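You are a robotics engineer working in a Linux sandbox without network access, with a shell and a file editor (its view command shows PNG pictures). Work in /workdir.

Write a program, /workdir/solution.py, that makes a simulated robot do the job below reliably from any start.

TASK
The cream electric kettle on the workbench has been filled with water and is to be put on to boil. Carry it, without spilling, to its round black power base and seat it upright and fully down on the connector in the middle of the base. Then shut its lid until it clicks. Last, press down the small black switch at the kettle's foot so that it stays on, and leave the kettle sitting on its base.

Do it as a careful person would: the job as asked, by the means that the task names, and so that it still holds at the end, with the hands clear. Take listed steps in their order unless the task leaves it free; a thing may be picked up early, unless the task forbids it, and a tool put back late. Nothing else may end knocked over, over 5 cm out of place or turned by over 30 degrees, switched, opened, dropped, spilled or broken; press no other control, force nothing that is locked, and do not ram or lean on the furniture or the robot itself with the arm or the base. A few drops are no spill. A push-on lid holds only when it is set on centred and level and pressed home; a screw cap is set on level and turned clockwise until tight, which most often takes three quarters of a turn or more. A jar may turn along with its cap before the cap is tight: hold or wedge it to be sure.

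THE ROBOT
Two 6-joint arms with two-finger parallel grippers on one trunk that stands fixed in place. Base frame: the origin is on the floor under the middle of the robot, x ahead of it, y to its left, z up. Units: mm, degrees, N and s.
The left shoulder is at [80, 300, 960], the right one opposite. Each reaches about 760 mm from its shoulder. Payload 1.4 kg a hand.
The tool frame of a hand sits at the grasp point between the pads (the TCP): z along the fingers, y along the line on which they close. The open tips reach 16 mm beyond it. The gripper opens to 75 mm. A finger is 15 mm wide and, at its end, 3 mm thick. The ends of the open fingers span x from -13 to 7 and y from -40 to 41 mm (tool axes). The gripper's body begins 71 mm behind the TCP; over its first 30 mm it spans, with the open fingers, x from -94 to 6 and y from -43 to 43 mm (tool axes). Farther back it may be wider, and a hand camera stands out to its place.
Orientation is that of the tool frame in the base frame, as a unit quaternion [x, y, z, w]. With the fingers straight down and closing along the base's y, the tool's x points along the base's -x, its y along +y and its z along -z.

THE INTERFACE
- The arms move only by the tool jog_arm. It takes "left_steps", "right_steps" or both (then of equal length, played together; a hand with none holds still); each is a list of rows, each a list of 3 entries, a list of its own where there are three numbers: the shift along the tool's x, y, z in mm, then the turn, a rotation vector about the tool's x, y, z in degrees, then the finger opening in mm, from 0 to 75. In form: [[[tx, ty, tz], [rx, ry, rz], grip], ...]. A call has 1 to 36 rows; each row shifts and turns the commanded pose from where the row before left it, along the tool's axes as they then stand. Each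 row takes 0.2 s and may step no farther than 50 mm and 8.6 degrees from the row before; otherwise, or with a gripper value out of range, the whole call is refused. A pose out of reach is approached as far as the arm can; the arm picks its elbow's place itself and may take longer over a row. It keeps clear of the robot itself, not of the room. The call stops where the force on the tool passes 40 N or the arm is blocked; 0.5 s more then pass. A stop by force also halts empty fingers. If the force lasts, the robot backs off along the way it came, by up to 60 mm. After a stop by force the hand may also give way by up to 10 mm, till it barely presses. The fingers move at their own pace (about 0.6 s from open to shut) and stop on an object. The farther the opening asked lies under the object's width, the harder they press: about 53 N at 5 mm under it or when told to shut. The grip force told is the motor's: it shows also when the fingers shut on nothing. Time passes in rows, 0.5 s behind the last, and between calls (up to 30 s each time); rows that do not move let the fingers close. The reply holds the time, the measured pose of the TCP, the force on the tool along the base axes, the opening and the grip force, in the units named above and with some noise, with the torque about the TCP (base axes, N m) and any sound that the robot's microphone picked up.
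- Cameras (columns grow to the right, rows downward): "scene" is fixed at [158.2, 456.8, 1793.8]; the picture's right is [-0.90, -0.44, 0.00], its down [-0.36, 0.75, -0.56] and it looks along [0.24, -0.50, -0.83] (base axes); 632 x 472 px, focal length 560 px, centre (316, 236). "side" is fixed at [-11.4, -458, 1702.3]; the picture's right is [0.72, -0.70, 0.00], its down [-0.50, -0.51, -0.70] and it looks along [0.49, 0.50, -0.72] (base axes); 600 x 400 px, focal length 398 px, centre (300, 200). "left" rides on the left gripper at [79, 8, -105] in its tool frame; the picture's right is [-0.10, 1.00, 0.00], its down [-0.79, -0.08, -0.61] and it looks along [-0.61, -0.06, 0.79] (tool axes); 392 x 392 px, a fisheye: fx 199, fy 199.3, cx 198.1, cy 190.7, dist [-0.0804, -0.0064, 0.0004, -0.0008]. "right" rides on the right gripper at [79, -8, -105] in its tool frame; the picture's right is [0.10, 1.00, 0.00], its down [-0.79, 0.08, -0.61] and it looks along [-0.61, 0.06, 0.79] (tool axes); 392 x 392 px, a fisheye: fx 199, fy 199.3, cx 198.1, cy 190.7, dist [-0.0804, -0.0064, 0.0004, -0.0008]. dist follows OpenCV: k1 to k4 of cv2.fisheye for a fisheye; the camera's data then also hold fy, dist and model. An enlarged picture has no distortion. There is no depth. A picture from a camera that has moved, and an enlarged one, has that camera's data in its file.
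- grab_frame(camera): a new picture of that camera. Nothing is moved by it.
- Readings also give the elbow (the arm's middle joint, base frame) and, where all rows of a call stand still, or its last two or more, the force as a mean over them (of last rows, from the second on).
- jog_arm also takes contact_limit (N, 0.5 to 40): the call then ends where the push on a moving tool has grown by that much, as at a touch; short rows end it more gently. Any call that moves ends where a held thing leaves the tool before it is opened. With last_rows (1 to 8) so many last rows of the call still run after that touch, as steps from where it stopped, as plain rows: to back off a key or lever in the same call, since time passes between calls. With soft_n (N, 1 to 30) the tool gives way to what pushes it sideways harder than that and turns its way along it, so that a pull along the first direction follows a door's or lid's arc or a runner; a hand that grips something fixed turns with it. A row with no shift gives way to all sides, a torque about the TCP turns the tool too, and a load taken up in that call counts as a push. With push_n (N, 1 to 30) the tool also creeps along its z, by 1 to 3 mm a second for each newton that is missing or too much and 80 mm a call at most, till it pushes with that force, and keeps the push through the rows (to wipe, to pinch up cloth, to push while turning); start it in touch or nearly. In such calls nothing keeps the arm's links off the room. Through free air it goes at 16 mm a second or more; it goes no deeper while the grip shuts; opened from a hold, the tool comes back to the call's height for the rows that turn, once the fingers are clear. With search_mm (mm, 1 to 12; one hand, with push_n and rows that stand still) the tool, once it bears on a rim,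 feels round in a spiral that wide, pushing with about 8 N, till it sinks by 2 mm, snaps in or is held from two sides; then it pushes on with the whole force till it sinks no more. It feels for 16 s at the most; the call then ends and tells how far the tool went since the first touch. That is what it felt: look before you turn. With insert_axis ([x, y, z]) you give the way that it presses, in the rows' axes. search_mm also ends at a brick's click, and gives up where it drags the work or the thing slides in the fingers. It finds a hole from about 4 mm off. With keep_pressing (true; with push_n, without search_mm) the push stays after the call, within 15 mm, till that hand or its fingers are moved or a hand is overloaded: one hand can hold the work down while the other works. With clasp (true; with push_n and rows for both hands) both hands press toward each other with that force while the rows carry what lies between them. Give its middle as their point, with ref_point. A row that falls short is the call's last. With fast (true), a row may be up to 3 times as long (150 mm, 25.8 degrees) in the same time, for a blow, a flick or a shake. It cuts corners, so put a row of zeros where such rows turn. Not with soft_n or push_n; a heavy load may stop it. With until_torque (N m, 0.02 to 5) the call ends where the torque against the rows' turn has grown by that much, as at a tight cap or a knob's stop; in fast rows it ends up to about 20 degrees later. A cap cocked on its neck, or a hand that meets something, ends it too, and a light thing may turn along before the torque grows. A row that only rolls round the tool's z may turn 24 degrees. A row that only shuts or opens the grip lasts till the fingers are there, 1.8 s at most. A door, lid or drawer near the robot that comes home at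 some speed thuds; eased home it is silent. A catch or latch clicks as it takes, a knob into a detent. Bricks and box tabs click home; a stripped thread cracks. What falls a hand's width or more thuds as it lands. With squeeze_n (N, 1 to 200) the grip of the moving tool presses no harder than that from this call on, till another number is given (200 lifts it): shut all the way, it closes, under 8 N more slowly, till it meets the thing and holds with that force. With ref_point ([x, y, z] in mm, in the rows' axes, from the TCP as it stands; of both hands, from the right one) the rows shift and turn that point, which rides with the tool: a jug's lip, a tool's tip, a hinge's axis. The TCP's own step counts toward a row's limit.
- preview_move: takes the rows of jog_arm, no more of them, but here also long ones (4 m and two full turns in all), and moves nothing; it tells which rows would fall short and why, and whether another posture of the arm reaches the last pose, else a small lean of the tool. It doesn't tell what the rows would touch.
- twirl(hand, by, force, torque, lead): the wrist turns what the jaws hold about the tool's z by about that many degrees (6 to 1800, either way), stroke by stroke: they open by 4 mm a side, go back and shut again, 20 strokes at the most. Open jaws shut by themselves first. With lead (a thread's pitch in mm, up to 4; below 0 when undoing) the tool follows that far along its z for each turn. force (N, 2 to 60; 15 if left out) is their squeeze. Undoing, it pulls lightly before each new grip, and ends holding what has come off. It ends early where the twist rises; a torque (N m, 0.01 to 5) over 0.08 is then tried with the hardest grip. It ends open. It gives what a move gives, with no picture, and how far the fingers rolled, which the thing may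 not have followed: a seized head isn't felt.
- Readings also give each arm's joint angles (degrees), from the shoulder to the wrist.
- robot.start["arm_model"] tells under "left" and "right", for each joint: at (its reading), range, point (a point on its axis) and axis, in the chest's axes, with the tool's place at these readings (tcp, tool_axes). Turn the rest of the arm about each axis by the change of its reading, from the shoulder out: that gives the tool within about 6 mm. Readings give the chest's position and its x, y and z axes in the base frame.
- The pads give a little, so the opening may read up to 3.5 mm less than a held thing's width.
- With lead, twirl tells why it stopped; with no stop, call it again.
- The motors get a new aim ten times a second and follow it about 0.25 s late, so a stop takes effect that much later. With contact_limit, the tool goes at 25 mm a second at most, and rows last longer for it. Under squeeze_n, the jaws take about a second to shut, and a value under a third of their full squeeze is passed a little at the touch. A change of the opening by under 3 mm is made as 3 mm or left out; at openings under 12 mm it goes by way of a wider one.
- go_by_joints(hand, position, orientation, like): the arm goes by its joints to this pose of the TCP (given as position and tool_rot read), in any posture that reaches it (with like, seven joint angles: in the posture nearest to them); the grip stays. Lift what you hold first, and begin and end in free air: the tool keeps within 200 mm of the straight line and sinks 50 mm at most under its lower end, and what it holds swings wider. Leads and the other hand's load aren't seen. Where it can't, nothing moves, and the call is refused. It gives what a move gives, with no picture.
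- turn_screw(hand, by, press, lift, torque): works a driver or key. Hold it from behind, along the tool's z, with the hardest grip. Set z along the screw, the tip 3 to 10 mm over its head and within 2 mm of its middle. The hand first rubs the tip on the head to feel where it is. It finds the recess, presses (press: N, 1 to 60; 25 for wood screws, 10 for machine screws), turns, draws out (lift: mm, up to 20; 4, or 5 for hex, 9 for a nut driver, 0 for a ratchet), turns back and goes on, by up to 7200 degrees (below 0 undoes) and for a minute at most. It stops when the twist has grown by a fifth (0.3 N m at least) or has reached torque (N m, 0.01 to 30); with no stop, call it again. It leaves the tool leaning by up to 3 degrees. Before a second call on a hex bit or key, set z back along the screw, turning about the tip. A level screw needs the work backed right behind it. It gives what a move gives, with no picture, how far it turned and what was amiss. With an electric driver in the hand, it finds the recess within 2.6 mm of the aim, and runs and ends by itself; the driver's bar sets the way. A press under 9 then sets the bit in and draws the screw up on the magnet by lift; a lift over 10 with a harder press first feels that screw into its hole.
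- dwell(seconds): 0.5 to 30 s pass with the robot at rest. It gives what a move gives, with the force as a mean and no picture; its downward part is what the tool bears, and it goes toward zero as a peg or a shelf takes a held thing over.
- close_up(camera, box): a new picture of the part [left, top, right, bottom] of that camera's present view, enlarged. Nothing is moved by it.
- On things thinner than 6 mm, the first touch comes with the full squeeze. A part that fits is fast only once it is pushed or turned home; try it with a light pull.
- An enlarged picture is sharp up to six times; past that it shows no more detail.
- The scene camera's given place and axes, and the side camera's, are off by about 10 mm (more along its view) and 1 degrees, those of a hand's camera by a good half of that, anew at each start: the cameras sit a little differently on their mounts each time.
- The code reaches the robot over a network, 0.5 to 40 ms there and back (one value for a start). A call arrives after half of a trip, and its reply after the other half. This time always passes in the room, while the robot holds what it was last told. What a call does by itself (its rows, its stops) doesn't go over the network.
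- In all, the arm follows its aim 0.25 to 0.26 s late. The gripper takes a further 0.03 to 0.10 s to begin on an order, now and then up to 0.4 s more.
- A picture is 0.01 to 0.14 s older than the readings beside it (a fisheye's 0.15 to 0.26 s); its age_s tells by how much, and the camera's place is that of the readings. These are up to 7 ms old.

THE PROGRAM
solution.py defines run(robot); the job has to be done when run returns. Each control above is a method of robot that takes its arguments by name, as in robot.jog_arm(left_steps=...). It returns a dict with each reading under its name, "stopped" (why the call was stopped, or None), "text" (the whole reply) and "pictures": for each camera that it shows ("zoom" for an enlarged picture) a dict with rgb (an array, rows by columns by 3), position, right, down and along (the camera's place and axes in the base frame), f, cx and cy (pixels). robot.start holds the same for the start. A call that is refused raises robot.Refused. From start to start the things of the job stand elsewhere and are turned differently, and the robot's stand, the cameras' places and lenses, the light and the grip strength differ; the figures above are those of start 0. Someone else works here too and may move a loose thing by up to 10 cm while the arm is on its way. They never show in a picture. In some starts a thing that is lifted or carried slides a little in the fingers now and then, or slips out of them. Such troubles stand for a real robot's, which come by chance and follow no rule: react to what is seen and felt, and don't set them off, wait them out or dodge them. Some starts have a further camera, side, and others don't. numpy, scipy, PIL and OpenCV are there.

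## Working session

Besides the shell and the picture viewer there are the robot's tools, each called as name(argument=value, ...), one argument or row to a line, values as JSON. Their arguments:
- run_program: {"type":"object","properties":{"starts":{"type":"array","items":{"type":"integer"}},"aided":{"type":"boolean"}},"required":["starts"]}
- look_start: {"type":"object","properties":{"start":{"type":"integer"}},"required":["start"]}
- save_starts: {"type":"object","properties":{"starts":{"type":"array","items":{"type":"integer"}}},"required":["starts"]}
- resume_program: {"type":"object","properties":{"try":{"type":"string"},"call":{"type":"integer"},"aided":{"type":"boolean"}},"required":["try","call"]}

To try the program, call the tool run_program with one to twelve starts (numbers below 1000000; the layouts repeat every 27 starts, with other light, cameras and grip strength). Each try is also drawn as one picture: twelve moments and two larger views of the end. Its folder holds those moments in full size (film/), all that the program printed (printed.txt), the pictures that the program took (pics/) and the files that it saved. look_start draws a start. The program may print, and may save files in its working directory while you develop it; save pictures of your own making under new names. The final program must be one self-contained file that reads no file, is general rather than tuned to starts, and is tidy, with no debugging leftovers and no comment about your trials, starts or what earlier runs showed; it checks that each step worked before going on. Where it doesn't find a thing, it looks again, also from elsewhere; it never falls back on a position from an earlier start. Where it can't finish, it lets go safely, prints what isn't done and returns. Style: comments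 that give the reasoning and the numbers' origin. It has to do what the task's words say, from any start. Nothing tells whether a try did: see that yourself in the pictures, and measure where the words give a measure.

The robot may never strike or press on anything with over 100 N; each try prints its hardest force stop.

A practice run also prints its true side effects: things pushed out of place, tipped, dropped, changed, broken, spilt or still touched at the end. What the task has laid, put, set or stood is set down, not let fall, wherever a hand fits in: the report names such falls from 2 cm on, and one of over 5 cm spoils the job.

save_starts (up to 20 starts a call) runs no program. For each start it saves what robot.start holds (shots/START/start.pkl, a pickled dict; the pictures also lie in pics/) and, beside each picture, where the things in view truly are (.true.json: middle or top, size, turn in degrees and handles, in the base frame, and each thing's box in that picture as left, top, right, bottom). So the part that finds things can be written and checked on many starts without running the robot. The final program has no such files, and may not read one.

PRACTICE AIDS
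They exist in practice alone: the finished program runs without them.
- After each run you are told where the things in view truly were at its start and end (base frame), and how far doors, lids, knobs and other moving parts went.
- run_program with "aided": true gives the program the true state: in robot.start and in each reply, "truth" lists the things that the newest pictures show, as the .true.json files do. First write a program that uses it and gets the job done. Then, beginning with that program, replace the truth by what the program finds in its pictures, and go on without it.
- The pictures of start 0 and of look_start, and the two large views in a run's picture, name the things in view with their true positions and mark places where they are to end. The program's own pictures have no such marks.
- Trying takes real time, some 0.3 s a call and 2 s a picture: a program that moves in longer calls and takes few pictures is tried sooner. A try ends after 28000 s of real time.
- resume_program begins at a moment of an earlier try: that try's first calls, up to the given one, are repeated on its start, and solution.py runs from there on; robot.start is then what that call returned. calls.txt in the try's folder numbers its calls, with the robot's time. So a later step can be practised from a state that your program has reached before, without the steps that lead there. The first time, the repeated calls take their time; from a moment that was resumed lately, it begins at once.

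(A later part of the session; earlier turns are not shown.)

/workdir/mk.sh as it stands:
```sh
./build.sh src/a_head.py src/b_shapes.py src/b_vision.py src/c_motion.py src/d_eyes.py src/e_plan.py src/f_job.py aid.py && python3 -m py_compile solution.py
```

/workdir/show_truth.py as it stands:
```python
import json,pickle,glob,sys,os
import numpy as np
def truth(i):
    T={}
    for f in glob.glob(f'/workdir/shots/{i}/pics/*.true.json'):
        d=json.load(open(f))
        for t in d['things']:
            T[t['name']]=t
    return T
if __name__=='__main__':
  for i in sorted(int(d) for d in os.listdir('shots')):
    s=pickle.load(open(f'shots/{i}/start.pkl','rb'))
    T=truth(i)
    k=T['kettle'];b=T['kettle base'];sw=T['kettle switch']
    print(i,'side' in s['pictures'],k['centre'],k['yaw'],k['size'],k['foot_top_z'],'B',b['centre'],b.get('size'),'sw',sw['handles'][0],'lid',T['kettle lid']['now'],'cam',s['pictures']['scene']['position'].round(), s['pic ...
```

```bash
cd /workdir && cat src/e_plan.py
```

```text
# ---------------------------------------------------------------- choosing hands, grips and ways

WEIGHT, MIDDLE = 14.0 * UP, np.array([6, 0, 75.0])       # of the full kettle, from the read forces
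LOOP_GAP = 52.0          # leaves a finger 15 mm to the handle, and its back as much to the wall
BITE = 15.0              # the bar this far behind the TCP: the pads are broad there; at 20 it jams
CLEAR_OF_BAR = 62.0      # the hand drawn back this far has its tips 20 mm from the bar
CARRY_HEIGHT = 38.0      # 15 mm over the base's rim, and no harmful fall should the kettle slip
FINGERTIP = np.array([3, 0, 15.0])
Leg = namedtuple("Leg", "arm grasp end")


def handle_grasp(way):
    """From one side, a finger through the loop, so that the pads' faces bear the kettle's leverage.

    Taken from behind, the kettle would swing between the pads. The bar leans by 3 degrees.
    """
    return backed(tool_pose([124.4, 0, 112], 90 * way, 4) @ upright([0, 0, 0], -3 * way), -BITE)


def carried(start, end, share):
    """The kettle on its way: it turns early, which swings the wrist to where the arm reaches farther."""
    yaw = yaw_of(start) + wrapped(yaw_of(end) - yaw_of(start)) * (1 - (1 - share) ** 2)
    return upright(start[:3, 3] + share * (end[:3, 3] - start[:3, 3]), yaw)


def gap_between(balls, others):
    return (np.linalg.norm(balls[:, None, :3] - others[:, :3], axis=2) - balls[:, 3:] - others[:, 3]).min()


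class Planner:
    def __init__(self, arms, watch):
        self.arms, self.kettle, self.base = arms, watch.kettle, watch.base

    def other(self, arm):
        return self.arms[arm is self.arms[0]]

    def clearance(self, arm, q, obstacles):
        balls = arm.balls(q)
        return min(gap_between(balls, obstacles), 2 * ((balls[:, 2] - balls[:, 3]).min() - self.base.frame[2, 3]))

    def ease(self, arm, goal, force=NO_LOAD, at=FINGERTIP):
        """Room to the joint limits, also if the goal turns out to lie 15 mm farther off."""
        farther = shifted(goal, 15 * unit(goal[:3, 3] - arm.points[1]))
        room = arm.room(farther, force, at)
        return min(room, arm.room(goal, force, at)) if room > 0 else room

    def stand_ease(self, arm, grasp, frame):
        """How easily a hand takes or leaves the kettle that stands so."""
        tool, at = self.kettle.at(frame).place(grasp), apply(inverse(grasp), MIDDLE)
        room = self.ease(arm, shifted(tool, 25 * UP), WEIGHT, at)
        if room > 0:
            room = min(room, 3 + arm.room(backed(tool, CLEAR_OF_BAR)))
            hand = np.concatenate([arm.balls(arm.solve(backed(tool, back), ELBOW_UP)[0], LOOP_GAP)
                                   for back in (0, CLEAR_OF_BAR)])
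            room = min(room, gap_between(hand, self.base.balls()))
        return room

    def beside_base(self, position):
        """The place on the bench under a position, moved off the base if it overlaps that."""
        away = (position - self.base.frame[:3, 3]) * [1, 1, 0]
        return self.base.frame[:3, 3] + unit(away) * max(np.linalg.norm(away), DISH[0] + WALL[1].max() + 20)

    def first_leg(self):
        """The carry to make next: to the base, or else a turn on the spot to suit another grip."""
        grips = [(arm, handle_grasp(way)) for arm in self.arms for way in (1, -1)]
        here = upright(self.kettle.frame[:3, 3], yaw_of(self.kettle.frame))
        # The handle ends toward the robot: the bench is free there, and lid and switch are in reach.
        seats = [upright(self.base.world(SEAT * UP), yaw) for yaw in range(140, 201, 10)]
        takes = [self.stand_ease(*grip, here) for grip in grips]
        puts = [max(((self.stand_ease(*grip, seat), seat) for seat in seats), key=lambda put: put[0])
                for grip in grips]
        options = [(min(take, put), Leg(*grip, seat)) for grip, take, (put, seat) in zip(grips, takes, puts)]
        if max(ease for ease, _ in options) < 4:
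            for yaw in range(0, 360, 15):
                turned = upright(self.beside_base(here[:3, 3]), yaw)
                eases = [self.stand_ease(*grip, turned) if max(take, put) > 0 else -1
                         for grip, take, (put, _) in zip(grips, takes, puts)]
                onward = max(min(ease, put) for ease, (put, _) in zip(eases, puts))
                cost = abs(wrapped(yaw - yaw_of(here))) / 100
                options += [(min(take, ease, onward, 15) - cost, Leg(*grip, turned))
                            for grip, take, ease in zip(grips, takes, eases)]
        ease, leg = max(options, key=lambda option: option[0])
        DEBUG_PLAN(takes, [(put, yaw_of(seat)) for put, seat in puts], ease, leg)
        if ease <= 0:
            raise Setback("neither arm can carry the kettle from where it stands to its base")
        return leg

    def lookout(self, arm, leg):
        """A pose from which the free hand watches a carry, as near as keeps it out of the way."""
        swept = []
        for share in np.linspace(0, 1, 5):
            kettle = self.kettle.at(shifted(carried(self.kettle.frame, leg.end, share), 30 * UP))
            q = leg.arm.solve(kettle.place(leg.grasp), ELBOW_UP)[0]
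            # The robot keeps the arms apart by their aims, and the loaded arm aims far above itself.
            aim = q + leg.arm.yielding(q, WEIGHT, apply(inverse(leg.grasp), MIDDLE))
            swept += [kettle.balls(), leg.arm.balls(q), leg.arm.balls(aim),
                      leg.arm.balls(leg.arm.solve(backed(kettle.place(leg.grasp), 150), q)[0])]
        target, options = leg.end[:3, 3], []
        away = unit(np.array([80, arm.sign * 420, target[2]]) - target)
        for far in range(300, 601, 50):
            goal = tool_pose(target + far * away + 235 * UP, np.degrees(np.arctan2(-away[1], -away[0])), 32)
            if arm.room(goal) > 5:
                gap = gap_between(arm.balls(arm.solve(goal, ELBOW_UP)[0]), np.concatenate(swept))
                options.append((min(gap, 70) - far / 100, goal))
        return max(options, key=lambda option: option[0], default=(0, survey_pose(arm)))[1]

    def presser(self, spots, headings, pitches, arms=None):
        """The arm, and its tool pose, that best puts shut fingertips on one of some spots from above."""
        obstacles, options = self.kettle.at(self.kettle.frame), []
        obstacles.measures[1] = 0
        obstacles = np.r_[obstacles.balls(), self.base.balls()]
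        for arm in arms or self.arms:
            for heading in headings:
                for pitch in pitches:
                    # Of two spots take that on the hand's own side, so that nothing lies under the fingers.
                    spot = min(spots, key=lambda spot: spot @ around(heading, 1, 0))
                    local = tool_pose(spot, heading, pitch) @ pose(-FINGERTIP)
                    goal = self.kettle.place(local)
                    room = self.ease(arm, goal, -25 * UP)
                    if room > 0:
                        room = min(room, 4 + arm.room(shifted(backed(goal, 70), 35 * UP)))
                        balls = arm.balls(arm.solve(goal, ELBOW_UP)[0], 0)
                        balls = balls[np.linalg.norm(balls[:, :3] - goal[:3, 3], axis=1) > 40]
                        gap = min(gap_between(balls, obstacles),
                                  (balls[:, 2] - balls[:, 3]).min() - self.base.frame[2, 3])
                        options.append((min(room, gap, 25) + (room + gap) / 50, arm, local, room, gap, heading, pitch))
        ease, arm, local, *rest = max(options, key=lambda option: option[0], default=(0, None, None))
        DEBUG_PRESSER(arm, rest)
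        if ease <= 0:
            raise Setback("neither arm can reach the place to press")
        return arm, local

    def route(self, arm, goal):
        """Joint angles, a row each, on a way to a pose that keeps clear of all that is known."""
        obstacles = np.r_[self.kettle.balls(), self.base.balls(), self.other(arm).balls()]
        end, reached = arm.solve(goal, ELBOW_UP)
        if not reached:
            raise Setback(f"the {arm.side} arm cannot reach {goal[:3, 3].round()}")

        def detours(frame, q):
            return [[]] + [[arm.solve(shifted(backed(frame, back), [-near, 0, up]), q)[0]] for back, near, up in
                           ((50, 0, 60), (0, 0, 140), (0, 100, 60), (60, 120, 160))]

        def tightness(corners):
            """The worst want of clearance; near its ends a way may be as tight as they are."""
            path = through(corners, 3.0)
            gaps = np.array([self.clearance(arm, q, obstacles) for q in path])
            rows = np.arange(len(path))
            return (np.minimum(45, np.minimum(gaps[0] + 2 * rows, gaps[-1] + 2 * rows[::-1])) - gaps).max()

        ways = sorted(([arm.q, *out, *back, end] for out in detours(arm.tool, arm.q) for back in detours(goal, end)),
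                      key=lambda corners: np.abs(np.diff(corners, axis=0)).sum() + len(corners))
        best = next((corners for corners in ways if tightness(corners) < 6), None) or min(ways, key=tightness)
        DEBUG_ROUTE(arm, len(best), tightness(best))
        return through(best, 4.0)


def through(corners, step):
    """Joint angles along a line of corners, eased, the shoulder and elbow by a step a row on average."""
    run = np.r_[0, np.cumsum((np.abs(np.diff(corners, axis=0)) * [1, 1, 1, 0.6, 0.6, 0.6]).max(1) + 1e-6)]
    at = run[-1] * eased(int(run[-1] / step) + 3)
    return list(np.stack([np.interp(at, run, joint) for joint in np.transpose(corners)], 1))


def survey_pose(arm, attempt=0):
    """High in front of the bench, the camera looking across it; each attempt from another place."""
    x, y, z, heading = [(330, 280, 1180, -30), (290, 200, 1160, -5), (340, 380, 1180, -45)][attempt % 3]
    return tool_pose([x, arm.sign * y, z], arm.sign * heading, 38)
```

```bash
cd /workdir && cat src/f_job.py aid.py; cat t4.py off.py vis.py
```

```text
# ---------------------------------------------------------------- the job

LID_SPOTS = np.array([[-22, 28, 204.0], [-22, -28, 204.0]])      # beside the knob, far from the hinge
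SWITCH_SPOT = around(SWITCH_BEARING, 112, 25.5)                  # the paddle's middle


class Job:
    def __init__(self, robot):
        self.arms = Arm(robot, "left"), Arm(robot, "right")
        self.watch = Watch(robot, self.arms)
        self.plan = Planner(self.arms, self.watch)
        self.kettle, self.base = self.watch.kettle, self.watch.base
        self.held = None                         # the kettle's pose in the tool frame while it is held
        self.at_handle = None                    # the arm that has a finger in the handle

    def travel(self, arm, goal):
        arm.track(self.plan.route(arm, goal))

    def survey(self, attempt):
        for arm in self.arms:
            arm.grip = 75.0
            if self.watch.surveyed:
                self.travel(arm, survey_pose(arm, attempt))
            else:
                if arm.tool[2, 3] < 1000:        # the hands begin just over the bench
                    arm.line(shifted(arm.tool, [-20, 0, 110]))
                arm.line(survey_pose(arm, attempt))
                self.watch.find_mount(arm)
        if not (self.watch.surveyed and self.look_at_seat()):
            self.watch.survey()

    # ------------------------------------------------------------ onto the base

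    def look_at_seat(self):
        return min(self.watch.look([self.kettle.doubted(8, 3), self.base.doubted([5, 5, 0.5])])) > 0.3

    def seated(self):
        """Down in its well the kettle has 2 mm of play; caught on the rim it leans by 2 degrees."""
        x, y, z = self.base.local(self.kettle.frame[:3, 3])
        return np.hypot(x, y) < 4.0 and z < SEAT + 1.5 and tilt_of(self.kettle.frame) < 1.3

    def reach_handle(self, arm, grasp):
        """Brings the open fingers round the handle in stages; gives False if the kettle was moved."""
        arm.grip = LOOP_GAP
        for back, up, aside in ((150, 70, 30), (CLEAR_OF_BAR + 15, 10, 0), (CLEAR_OF_BAR, 0, 0)):
            goal = shifted(backed(self.kettle.place(shifted(grasp, [aside, 0, 0])), back), up * UP)
            if back == CLEAR_OF_BAR or arm.room(goal) > 3:
                self.travel(arm, goal)
                if self.watch.check_standing(self.kettle) > 15:
                    return False
        arm.settle(backed(self.kettle.place(grasp), CLEAR_OF_BAR - 10), 2.5, 1.5)
        self.at_handle = arm
        arm.line(backed(self.kettle.place(grasp), 10), mm=10)
        for _ in range(4):
            if self.watch.check_standing(self.kettle) > 15:
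                self.let_go()
                return False
            mm, degrees = apart(arm.tool, self.kettle.place(grasp))
            if mm < 5 and degrees < 3 and abs((inverse(arm.tool) @ self.kettle.place(grasp))[2, 3]) < 2:
                return True
            arm.settle(self.kettle.place(grasp), tries=2)
        if mm > 10:
            raise Setback("the fingers did not get round the handle")
        return True

    def look_in_hand(self, arm, with_base=False):
        """Finds how the kettle hangs in the fingers now, and with that where it is."""
        self.kettle.frame = arm.tool @ self.held
        things = [self.kettle.doubted(12, 4)] + [self.base.doubted([4, 4, 0.5])] * with_base
        shares = self.watch.look(things)
        if not shares[0]:
            self.kettle.doubted(25, 10)
            shares = self.watch.look(things)
        if not shares[0] or not 15 < arm.gap < 28:
            raise Setback("the kettle is not in the hand as it should be")
        self.held = inverse(arm.tool) @ self.kettle.frame
        arm.force_at = apply(self.held, MIDDLE)
        self.watch.angle_of(1, (3, LID_OPEN))
        return shares[-1] > 0.4

    def bring(self, arm, frame, mm=8.0):
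        """Moves the held kettle to a pose, gently: a jolt would slop water and throw the lid shut."""
        arm.line(frame @ inverse(self.held), mm=mm, degrees=2, rows=2)

    def lift(self, arm, height):
        frame = upright([*self.kettle.frame[:2, 3], self.base.frame[2, 3] + height], yaw_of(self.kettle.frame))
        arm.unload()
        arm.force_at = apply(self.held, MIDDLE)
        arm.breakaway = arm.breakaway * [1, 1.5, 1.4, 1.5, 1.5, 1]       # friction grows with the load
        arm.follow([arm.tool] * 10, force=WEIGHT, free=False)
        self.bring(arm, frame, mm=6)
        arm.settle(frame @ inverse(self.held), 5, 2)

    def put_down(self, arm, frame):
        self.bring(arm, shifted(frame, -4 * UP), mm=4)
        self.hand_over(arm)

    def hand_over(self, arm):
        """Lets what lies under the kettle take its weight, little by little."""
        arm.lead = np.zeros(6)
        arm.follow([arm.tool] * 12, force=NO_LOAD, free=False)
        arm.unload()

    def let_go(self):
        arm = self.at_handle
        arm.set_grip(LOOP_GAP)
        self.held = None
        arm.line(backed(arm.tool, CLEAR_OF_BAR), mm=10)
        self.at_handle = None

    def carry(self, arm, end, shares):
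        """Carries the kettle level toward a place, up to a share of the way."""
        start = upright([*self.kettle.frame[:2, 3], self.base.frame[2, 3] + CARRY_HEIGHT], yaw_of(self.kettle.frame))
        end = upright([*end[:2, 3], start[2, 3]], yaw_of(end))
        mm, degrees = apart(start, carried(start, end, shares))
        arm.settle(start @ inverse(self.held), 6, 3)
        arm.follow([carried(start, end, shares * share) @ inverse(self.held)
                    for share in eased(int(max(mm / 10, degrees / 2.5)) + 3)])

    def move_kettle(self):
        """One carry: to the base, or round on the spot. The state afterward is seen, not assumed."""
        leg = self.plan.first_leg()
        arm, grasp, end = leg
        to_base = np.linalg.norm(self.base.local(end[:3, 3])[:2]) < 1
        self.travel(self.plan.other(arm), self.plan.lookout(self.plan.other(arm), leg))
        if not self.reach_handle(arm, grasp):
            return
        arm.lead = np.zeros(6)
        arm.follow([arm.tool], free=False)
        arm.set_grip(0)
        self.held = inverse(arm.tool) @ self.kettle.frame
        self.look_in_hand(arm)
        self.lift(arm, CARRY_HEIGHT if to_base else 25)
        for share in (0.3, 0.6, 1.0):
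            if not self.look_in_hand(arm, with_base=True):
                self.watch.check_standing(self.base)
            if to_base:
                end = upright(self.base.world(SEAT * UP), yaw_of(end))
            self.carry(arm, end, share)
        if to_base:
            self.seat(arm, yaw_of(end))
        else:
            self.look_in_hand(arm)
            self.put_down(arm, end)
            self.kettle.frame = end
        self.let_go()

    def seat(self, arm, yaw):
        """Centres the held kettle just over the rim and lowers it, till it is seen to be down."""
        for _ in range(4):
            for step in range(6):
                self.look_in_hand(arm, with_base=True)
                x, y, z = self.base.local(self.kettle.frame[:3, 3])
                if np.hypot(x, y) < 1.8 + 0.4 * step and z < DISH[1] + 10 and tilt_of(self.kettle.frame) < 1.5:
                    break
                over = DISH[1] + (5 if np.hypot(x, y) < 8 else 13)
                arm.settle(upright(self.base.world(over * UP), yaw) @ inverse(self.held), 1.5, 0.6, tries=2)
            self.put_down(arm, upright(self.base.world(SEAT * UP), yaw))
            self.look_in_hand(arm, with_base=True)
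            if self.seated():
                return
            self.lift(arm, DISH[1] + 6)
        self.put_down(arm, upright(self.base.world(SEAT * UP), yaw))

    def put_on_base(self):
        for _ in range(6):
            if self.seated():
                return
            self.move_kettle()
            if not self.look_at_seat():
                self.survey(0)
        if not self.seated():
            raise Setback("the kettle does not come down on its base")

    # ------------------------------------------------------------ lid and switch

    def look_at_kettle(self):
        """Looks before a hand comes near; the kettle on its base may have been moved."""
        before = self.kettle.frame
        if not self.look_at_seat() or apart(before, self.kettle.frame)[0] > 15:
            raise Setback("the kettle is no longer where it was put")

    def press(self, arm, goal, most):
        """Bears down at a pose ever harder, till it clicks; gives whether it did."""
        arm.lead, arm.force_at = np.zeros(6), FINGERTIP
        for newtons in np.arange(3, most + 1, 2.0):
            if "click" in arm.heard:
                break
            arm.follow([goal] * 3, force=-newtons * UP, free=False)
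            if np.linalg.norm(arm.tool[:2, 3] - goal[:2, 3]) > 12:       # sliding off
                break
        arm.follow([goal] * (2 + int(-arm.force[2] / 3)), force=NO_LOAD, free=False)
        arm.unload()
        return "click" in arm.heard

    def shut_lid(self):
        arm, press = self.plan.presser(LID_SPOTS, range(120, 241, 15), (15, 25, 35, 45))
        spot = apply(press, FINGERTIP)

        def on_lid(angle):
            return self.kettle.place(shifted(press, apply(hinged(HINGE, angle), spot) - spot))

        self.clear_for(arm)
        arm.grip, arm.heard = 0.0, ""
        angle = self.watch.angle_of(1, range(2, 91, 8))
        outward = self.kettle.frame[:3, :3] @ hinged(HINGE, angle)[:3, 2]
        self.travel(arm, shifted(on_lid(angle), 50 * outward))
        self.look_at_kettle()
        arm.line(shifted(on_lid(angle), 12 * outward), mm=10)
        arm.follow([on_lid(each) for each in np.linspace(angle + 8, 16, 3 + int(angle / 4))], free=False)
        self.look_at_kettle()
        self.watch.angle_of(1, range(2, 91, 8))
        arm.settle(on_lid(12), 3, 2)
        clicked = self.press(arm, on_lid(0), 35)
        arm.line(shifted(backed(on_lid(0), 40), 45 * UP), mm=12)
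        self.kettle.measures[1] = 0
        self.look_at_kettle()
        self.watch.angle_of(1, (-2, -1, 0, 1, 2, 3, 4, 5, LID_OPEN))
        if not clicked:
            raise Setback("the lid did not click")

    def switch_on(self):
        arm, press = self.plan.presser([SWITCH_SPOT], np.arange(-60, 61, 15) + SWITCH_BEARING + 180, (40, 50, 60))
        self.clear_for(arm)
        arm.grip = 0.0
        self.travel(arm, shifted(backed(self.kettle.place(press), 50), 25 * UP))
        for over in (18, 8):
            self.look_at_kettle()
            arm.settle(shifted(self.kettle.place(press), over * UP), 2, 2)
        self.watch.angle_of(2, (0, SWITCH_ON))
        arm.heard = ""
        self.press(arm, self.kettle.place(press), 31)
        arm.line(shifted(backed(self.kettle.place(press), 30), 25 * UP), mm=12)
        self.look_at_kettle()
        if self.watch.angle_of(2, (0, 4, 8, 10, 12, SWITCH_ON, 16)) < 7:
            raise Setback("the switch did not stay down")

    def clear_for(self, arm):
        other = self.plan.other(arm)
        if gap_between(other.balls(), self.kettle.balls()) < 200:
            self.travel(other, survey_pose(other))


def run(robot):
    DEBUG_START(robot)
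    job = Job(robot)
    job.survey(0)
    job.put_on_base()
    job.shut_lid()
    job.switch_on()
    job.survey(0)
np.set_printoptions(precision=1,suppress=True,linewidth=200)
import pickle,time
LOG=[];TRUTH={};VERB=[1];NLOOK=[0];NOW=[0]
def upd(r):
    for t in r.get('truth') or []:
        if 'centre' in t: TRUTH[t['name']]=t
def true_kettle(T=None):
    T=T or TRUTH
    k=T['kettle'];M=[[31,0,98],[124.5,0,113]];P=[k['centre'],k['handles'][0]]
    if 'kettle lid' in T: M.append([61,0,198.5]);P.append(T['kettle lid']['pivot'])
    if 'kettle switch' in T: M.append([36.3,-62.9,22]);P.append(T['kettle switch']['pivot'])
    M=np.array(M,float);P=np.array(P,float)
    R=Rotation.align_vectors(P-P.mean(0),M-M.mean(0))[0].as_matrix()
    return pose(P.mean(0)-R@M.mean(0),R)
def true_base(T=None):
    b=(T or TRUTH)['kettle base'];return pose([*b['centre'][:2],b['foot_top_z'][0]])
def kstr(K,B): return f"{(K[:3,3]-B[:3,3]).round(1)} yaw {yaw_of(K):.0f} ax {np.degrees(K[:2,2])}"
def tstr():
    if 'kettle' not in TRUTH or 'kettle base' not in TRUTH: return ''
    return f"| TRUE K-B {kstr(true_kettle(),true_base())} B {true_base()[:3,3]} lid {TRUTH.get('kettle lid',{}).get('now')} sw {TRUTH.get('kettle switch',{}).get('now')}"
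def DEBUG_TRACK(a,way,aim,want): a.dbg=dict(way=way,aim=aim,want=want,before=a.q)
def DEBUG(a,r):
    upd(r);NOW[0]=r['t']
    extra=[l for l in r['text'].splitlines() if not l.startswith(('t:','left_','right_','chest','right joints','left joints'))]
    if hasattr(a,'dbg'):
        trail=a.dbg['aim']-a.q-a.yielding(a.q,a.force,a.force_at)
        w=a.chain(a.dbg['want'])[0]
        print(f"  . {r['t']} {a.side[0]} p {a.tool[:3,3].round()} e {a.reading[:3,3]-w[:3,3]} {turn_of(a.reading[:3,:3]@w[:3,:3].T)} W {a.force[2]:.0f} F {r[a.side+'_contact_force'][2]} tr {trail} gap {a.gap}/{r[a.side+'_finger_force']:.0f}",tstr(),*extra)
def DEBUG_SEARCH(w): print('  search',[(round(float(e),1),f.frame[:2,3].round().tolist()) for e,f in w])
def DEBUG_MOUNT(arm,view,f,s): print('  mount',arm.side,round(s,2),(inverse(f.frame)@view.frame)[:3,3])
def pack(b): return (type(b).__name__,b.frame.copy(),b.measures.copy(),b.doubt.copy())
def DEBUG_BEFORE(w,views,things):
    w.dbg=dict(views={getattr(c,'side',c):dict(picture=v.picture,frame=v.frame,doubt=v.doubt,screens=v.screens) for c,v in views.items()},kettle=pack(w.kettle),base=pack(w.base),things=[type(t).__name__ for t in things],truth=dict(TRUTH));w.t0=time.process_time()
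def DEBUG_LOOK(w,views,things,pairs):
    NLOOK[0]+=1;w.dbg.update(after=dict(kettle=pack(w.kettle),base=pack(w.base),views={getattr(c,'side',c):v.frame for c,v in views.items()}))
    pickle.dump(w.dbg,open(f'look{NLOOK[0]:02d}.pkl','wb'))
    o=[w.kettle,w.base]
    s=' '.join(getattr(c,'side',c)[:2]+':'+'/'.join((f'{v.support(t,o)[0]:.2f}'[1:] if (v,t) in pairs else '-') for t in things) for c,v in views.items())
    print(f"  L{NLOOK[0]} {time.process_time()-w.t0:.1f}s {s} K-B {kstr(w.kettle.frame,w.base.frame)} B {w.base.frame[:3,3].round()} m {w.kettle.measures}",*[f'{c.side[0]} {c.shift.round()} {turn_of(c.twist)}' for c in views if hasattr(c,'side')][:1],tstr())
def DEBUG_ANGLE(part,l): print('  angle',part,sorted(l,key=lambda e:-e[1])[:5])
def DEBUG_PLAN(takes,puts,ease,leg): print('PLAN takes',np.array(takes),'puts',np.array(puts).round().tolist(),'->',round(ease,1),leg.arm.side,'A' if leg.grasp[1,2]>0 else 'B',leg.end[:3,3].round(),round(yaw_of(leg.end)))
def DEBUG_PRESSER(arm,rest): print('PRESSER',arm and arm.side,'room gap heading pitch',np.array(rest))
def DEBUG_ROUTE(arm,n,t): print('  route',arm.side,n,round(t,1))
def DEBUG_START(robot):
    global print
    upd(robot.start);f=open('debug.txt','w');say=print
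    def print(*a): say(*a,file=f,flush=True)
exec(open('solution.py').read())
import types,sys
from show_truth import truth
for i in map(int,sys.argv[1:]):
    s=pickle.load(open(f'shots/{i}/start.pkl','rb'));T=truth(i);j=Job(types.SimpleNamespace(start=s));t=time.time()
    j.kettle.frame=true_kettle(T);j.base.frame=true_base(T);print(i,end=' ')
    try:
        leg=j.plan.first_leg()
        if leg.end[2,3]>j.base.frame[2,3]+5:
            o=j.plan.lookout(j.plan.other(leg.arm),leg);j.kettle.frame=leg.end;P=[]
            DEBUG_PRESSER=lambda a,r:P.append(f'{a and a.side} {np.array(r).round()}')
            j.plan.presser(LID_SPOTS, range(120, 241, 15), (15, 25, 35, 45));j.plan.presser([SWITCH_SPOT], np.arange(-60, 61, 15) + SWITCH_BEARING + 180, (40, 50, 60))
            print('     look',o[:3,3].round(),*P,f'{time.time()-t:.1f}s')
    except Setback as e: print('     ',e,P)
import pickle,types,sys
[exec(open(f'/workdir/src/{f}.py').read(),globals()) for f in ('a_head','b_shapes','b_vision')];exec(open('/workdir/src/c_motion.py').read())
np.set_printoptions(precision=1,suppress=True,linewidth=200)
robot=types.SimpleNamespace(start=pickle.load(open('/workdir/shots/0/start.pkl','rb')))
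L,R=Arm(robot,'left'),Arm(robot,'right')
import pickle,sys,time,glob
for f in ('a_head','b_shapes','b_vision'): exec(open(f'/workdir/src/{f}.py').read())
exec(open('/workdir/aid.py').read())
def draw(view,things,H=700,crop=True,others=()):
    im=(255*(view.picture['rgb'][:,:,::-1]/255.)**0.7).astype(np.uint8)
    outs=[view.outline(t,others or things) for t in things];outs=[o for o in outs if len(o.points)]
    x0,y0,x1,y1=0,0,im.shape[1],im.shape[0]
    if crop and outs:
        P=np.concatenate([view.pixels(o.points)[0] for o in outs]);c=(P.min(0)+P.max(0))/2;h=(P.max(0)-P.min(0)).max()*0.6+5
        x0,y0=c-h;x1,y1=c+h
    s=H/(y1-y0);im=cv2.warpAffine(im,np.array([[s,0,-s*x0],[0,s,-s*y0]]),(int((x1-x0)*s+.5),H),flags=cv2.INTER_CUBIC)
    for o in outs:
        off,st,px=view.edges(o,4.0);ok=(np.abs(off)<1.2+px/2)&(st>0.25)
        for p,g in zip((view.pixels(o.points)[0]-[x0,y0])*s,ok): cv2.circle(im,(int(p[0]*16),int(p[1]*16)),int(16*max(1.2,H/400)),(0,255,0) if g else (0,0,255),-1,cv2.LINE_AA,4)
    return im
def sheet(ims,cols,out='v/a.png'):
    h=max(i.shape[0] for i in ims);w=max(i.shape[1] for i in ims);S=np.zeros((h*((len(ims)+cols-1)//cols),w*cols,3),np.uint8)
    for n,i in enumerate(ims): S[n//cols*h:n//cols*h+i.shape[0],n%cols*w:n%cols*w+i.shape[1]]=i
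    cv2.imwrite(out,S)
def load(f,key):
    d=pickle.load(open(f,'rb'));p=d['pics'][key]
    return View(p,FIXED_DOUBT if p['position'][2]>1450 else HAND_DOUBT),d['truth']
def mount(side):
    s=1 if side=='left' else -1
    A=np.array([[-0.10*s,1,0],[-0.79,-0.08*s,-0.61],[-0.61,-0.06*s,0.79]]).T
    return pose([79,8*s,-105],Rotation.from_matrix(A).as_matrix())
def own(v,side,gap=75):
    b=hand_balls(gap);v.screens=(apply(inverse(mount(side)),b[:,:3]),b[:,3]+3);return v
```

```bash
cd /workdir && cat build.sh fake.py show_truth.py | head -80; ls runs | tail -20; cat shots/9/pics/000_scene.true.json | head -c 3500
```

```text
#!/bin/bash
cd /workdir; cat "$@" > solution.py
"""Dry run for crashes: replays saved pictures, the arm goes where it is told."""
import sys,pickle,numpy as np,os
from scipy.spatial.transform import Rotation
G={};exec(open('/workdir/solution.py').read(),G);os.makedirs('/tmp/fk',exist_ok=True);os.chdir('/tmp/fk')
class R:
    class Refused(Exception): pass
    def __init__(s,i):
        s.start=pickle.load(open(f'/workdir/shots/{i}/start.pkl','rb'));s.now=dict(s.start);s.now['text']=''
    def jog_arm(s,**k):
        for side in ('left','right'):
            for t,r,g in k.get(side+'_steps',[]):
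                M=Rotation.from_quat(s.now[side+'_tool_rot']);s.now[side+'_position']=np.array(s.now[side+'_position'])+M.apply(t);s.now[side+'_tool_rot']=(M*Rotation.from_rotvec(r,degrees=True)).as_quat();s.now[side+'_finger_gap']=g
        return dict(s.now)
    def grab_frame(s,camera): return dict(s.now)
    def close_up(s,camera,box): return dict(s.now,pictures=dict(zoom=s.start['pictures'][camera]))
G['run'](R(int(sys.argv[1])))
import json,pickle,glob,sys,os
import numpy as np
def truth(i):
    T={}
    for f in glob.glob(f'/workdir/shots/{i}/pics/*.true.json'):
        d=json.load(open(f))
        for t in d['things']:
            T[t['name']]=t
    return T
if __name__=='__main__':
  for i in sorted(int(d) for d in os.listdir('shots')):
    s=pickle.load(open(f'shots/{i}/start.pkl','rb'))
    T=truth(i)
    k=T['kettle'];b=T['kettle base'];sw=T['kettle switch']
    print(i,'side' in s['pictures'],k['centre'],k['yaw'],k['size'],k['foot_top_z'],'B',b['centre'],b.get('size'),'sw',sw['handles'][0],'lid',T['kettle lid']['now'],'cam',s['pictures']['scene']['position'].round(), s['pictures']['scene']['f'],s['pictures']['scene']['rgb'].shape[:2])
003_start10
004_start10
005_start10
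006_start10
007_start10
008_start11
008_start15
009_start0
010_start0
010_start23
010_start9
011_start13
012_start13
013_start13
014_start9
{"time_s": 0.0, "things": [{"name": "kettle", "centre": [562.0, 42.0, 967.0], "size": [219.0, 156.0, 196.0], "yaw": -93.0, "tilt": 0, "foot_top_z": [869.0, 1064.0], "handles": [[557.0, -52.0, 982.0]], "box": [167, 317, 285, 472]}, {"name": "kettle base", "top": [586.0, -195.0, 885.0], "size": [20.0, 20.0], "yaw": 172.0}, {"name": "kettle lid", "centre": [561.0, 20.0, 1125.0], "handles": [[560.0, -1.0, 1144.0]], "moves": "turns", "axis": [1.0, -0.05, 0.0], "pivot": [560.0, 12.0, 1067.0], "now": 81.9, "shut_open": [0.0, 82.0], "box": [159, 253, 256, 320]}, {"name": "kettle switch", "centre": [464.0, 22.0, 891.0], "handles": [[460.0, 20.0, 895.0]], "moves": "turns", "axis": [0.46, -0.89, 0.0], "pivot": [499.0, 40.0, 891.0], "now": -0.0, "shut_open": [0.0, 14.0], "box": [278, 390, 303, 411]}, {"name": "plastic sheet", "centre": [508.0, 286.0, 870.0], "size": [150.0, 120.0, 2.0], "yaw": -93.0, "tilt": 0, "foot_top_z": [869.0, 871.0]}, {"name": "blister mould", "centre": [514.0, 431.0, 872.0], "size": [70.0, 44.0, 7.0], "yaw": -93.0, "tilt": 0, "foot_top_z": [869.0, 875.0]}, {"name": "scenery drawer", "centre": [588.0, 202.0, 733.0], "handles": [[392.0, 211.0, 747.0]], "moves": "slides", "axis": [-1.0, 0.05, 0.0], "now": 0.0, "shut_open": [0.0, 330.0]}, {"name": "vacuum former power switch", "centre": [660.0, 369.0, 910.0], "handles": [[653.0, 369.0, 918.0]], "moves": "turns", "axis": [0.05, 1.0, 0.0], "pivot": [662.0, 369.0, 911.0], "now": -12.0, "shut_open": [-12.0, 12.0]}, {"name": "radio volume knob", "centre": [492.0, -506.0, 924.0], "handles": [[491.0, -506.0, 924.0]], "moves": "turns", "axis": [1.0, -0.05, 0.0], "pivot": [501.0, -507.0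, 924.0], "now": 0.0, "shut_open": [0.0, 270.0], "box": [222, 195, 229, 209]}, {"name": "radio", "centre": [546.0, -457.0, 965.0], "size": [260.0, 86.0, 192.0], "yaw": -93.0, "tilt": 0, "foot_top_z": [869.0, 1061.0], "handles": [[546.0, -457.0, 1053.0]], "box": [173, 141, 229, 260]}, {"name": "tea drawer", "centre": [564.0, -327.0, 733.0], "handles": [[368.0, -318.0, 747.0]], "moves": "slides", "axis": [-1.0, 0.05, 0.0], "now": 0.0, "shut_open": [0.0, 330.0]}, {"name": "kettle base", "centre": [586.0, -195.0, 880.0], "size": [179.0, 179.0, 23.0], "yaw": -8.0, "tilt": 0, "foot_top_z": [869.0, 892.0], "box": [140, 296, 248, 362]}, {"name": "radio tuning knob", "centre": [490.0, -553.0, 924.0], "handles": [[489.0, -553.0, 924.0]], "moves": "turns", "axis": [1.0, -0.05, 0.0], "pivot": [499.0, -553.0, 924.0], "now": 0.0, "shut_open": [0.0, 270.0], "box": [220, 184, 227, 195]}, {"name": "filament spool", "centre": [532.0, 595.0, 901.0], "size": [200.0, 200.0, 65.0], "yaw": 117.0, "tilt": 0, "foot_top_z": [869.0, 934.0]}, {"name": "vacuum former", "centre": [768.0, 274.0, 915.0], "size": [240.0, 220.0, 92.0], "yaw": -93.0, "tilt": 0, "foot_top_z": [869.0, 961.0]}, {"name": "vacuum former lid", "centre": [780.0, 274.0, 981.0], "handles": [[676.0, 278.0, 1001.0]], "moves": "turns", "axis": [0.05, 1.0, 0.0], "pivot": [881.0, 269.0, 963.0], "now": -0.0, "shut_open": [0.0, 100.0]}]}
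```

View /workdir/start0/pics/000_scene.png

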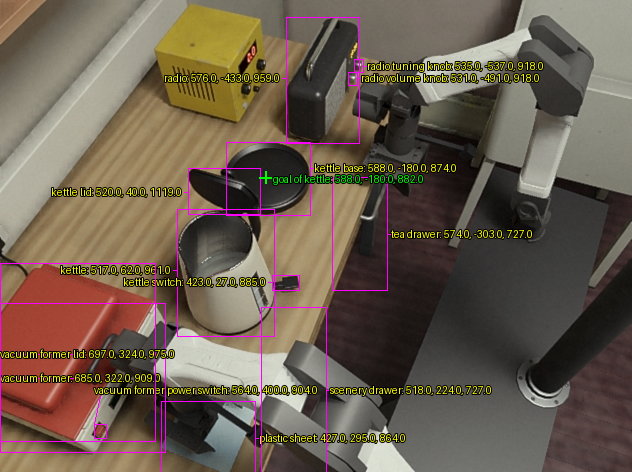

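```bash
cd /workdir && ./mk.sh && echo ok
```

```text
ok
```

run_program(
  starts=[9],
  aided=true,
)

```text
start 9: the program ran to its end; ended at 143 s after 141 calls; force stops 0; side effects: none; picture: runs/015_start9/film.png
truly, at the start (base frame, mm): kettle middle [562.0, 42.0, 967.0], turned -93.0 degrees; kettle base top [586.0, -195.0, 885.0], turned 172.0 degrees; kettle lid middle [561.0, 20.0, 1125.0], turned to 81.9 degrees (shut 0.0, open 82.0); kettle switch middle [464.0, 22.0, 891.0], turned to -0.0 degrees (shut 0.0, open 14.0); plastic sheet middle [508.0, 286.0, 870.0], turned -93.0 degrees; blister mould middle [514.0, 431.0, 872.0], turned -93.0 degrees; scenery drawer middle [588.0, 202.0, 733.0], slid to 0.0 (shut 0.0, open 330.0); vacuum former power switch middle [660.0, 369.0, 910.0], turned to -12.0 degrees (shut -12.0, open 12.0); radio volume knob middle [492.0, -506.0, 924.0], turned to 0.0 degrees (shut 0.0, open 270.0); radio middle [546.0, -457.0, 965.0], turned -93.0 degrees; tea drawer middle [564.0, -327.0, 733.0], slid to 0.0 (shut 0.0, open 330.0); kettle base middle [586.0, -195.0, 880.0], turned -8.0 degrees; radio tuning knob middle [490.0, -553.0, 924.0], turned to 0.0 degrees (shut 0.0, open 270.0); filament spool middle [532.0, 595.0, 901.0], turned 117.0 degrees; vacuum former middle [768.0, 274.0, 915.0], turned -93.0 degrees; vacuum former lid middle [780.0, 274.0, 981.0], turned to -0.0 degrees (shut 0.0, open 100.0)
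truly, at the end (base frame, mm): kettle middle [553.0, -200.0, 983.0], turned -170.0 degrees; kettle base top [586.0, -195.0, 885.0], turned 172.0 degrees; kettle lid middle [581.0, -195.0, 1083.0], turned to -0.0 degrees (shut 0.0, open 82.0); kettle switch middle [513.0, -110.0, 897.0], turned to 14.0 degrees (shut 0.0, open 14.0); plastic sheet middle [508.0, 286.0, 870.0], turned -93.0 degrees; radio middle [546.0, -457.0, 965.0], turned -93.0 degrees; radio volume knob middle [492.0, -506.0, 924.0], turned to 0.0 degrees (shut 0.0, open 270.0); blister mould middle [514.0, 431.0, 872.0], turned -93.0 degrees; radio tuning knob middle [490.0, -553.0, 924.0], turned to 0.0 degrees (shut 0.0, open 270.0); kettle base middle [586.0, -195.0, 880.0], turned -8.0 degrees; vacuum former vacuum key middle [653.0, 219.0, 911.0], slid to -0.0 (shut 0.0, open 3.0); vacuum former power switch middle [660.0, 369.0, 910.0], turned to -12.0 degrees (shut -12.0, open 12.0)
truly, parts that move: kettle lid turns from 0 (shut) to 82 (open) degrees: 81.9 at the start, -0 to 81.9 on the way, -0 at the end; kettle switch turns from 0 (shut) to 14 (open) degrees: -0 at the start, -0 to 14 on the way, 14 at the end; scenery drawer slides from 0 (shut) to 330 (open) mm: 0 at the start, 0 to 0 on the way, 0 at the end; vacuum former power switch turns from -12 (shut) to 12 (open) degrees: -12 at the start, -12 to -12 on the way, -12 at the end; radio volume knob turns from 0 (shut) to 270 (open) degrees: 0 at the start, 0 to 0 on the way, 0 at the end; tea drawer slides from 0 (shut) to 330 (open) mm: 0 at the start, 0 to 0 on the way, 0 at the end; radio tuning knob turns from 0 (shut) to 270 (open) degrees: 0 at the start, 0 to 0 on the way, 0 at the end; vacuum former lid turns from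 0 (shut) to 100 (open) degrees: -0 at the start, -0 to -0 on the way, -0 at the end
```

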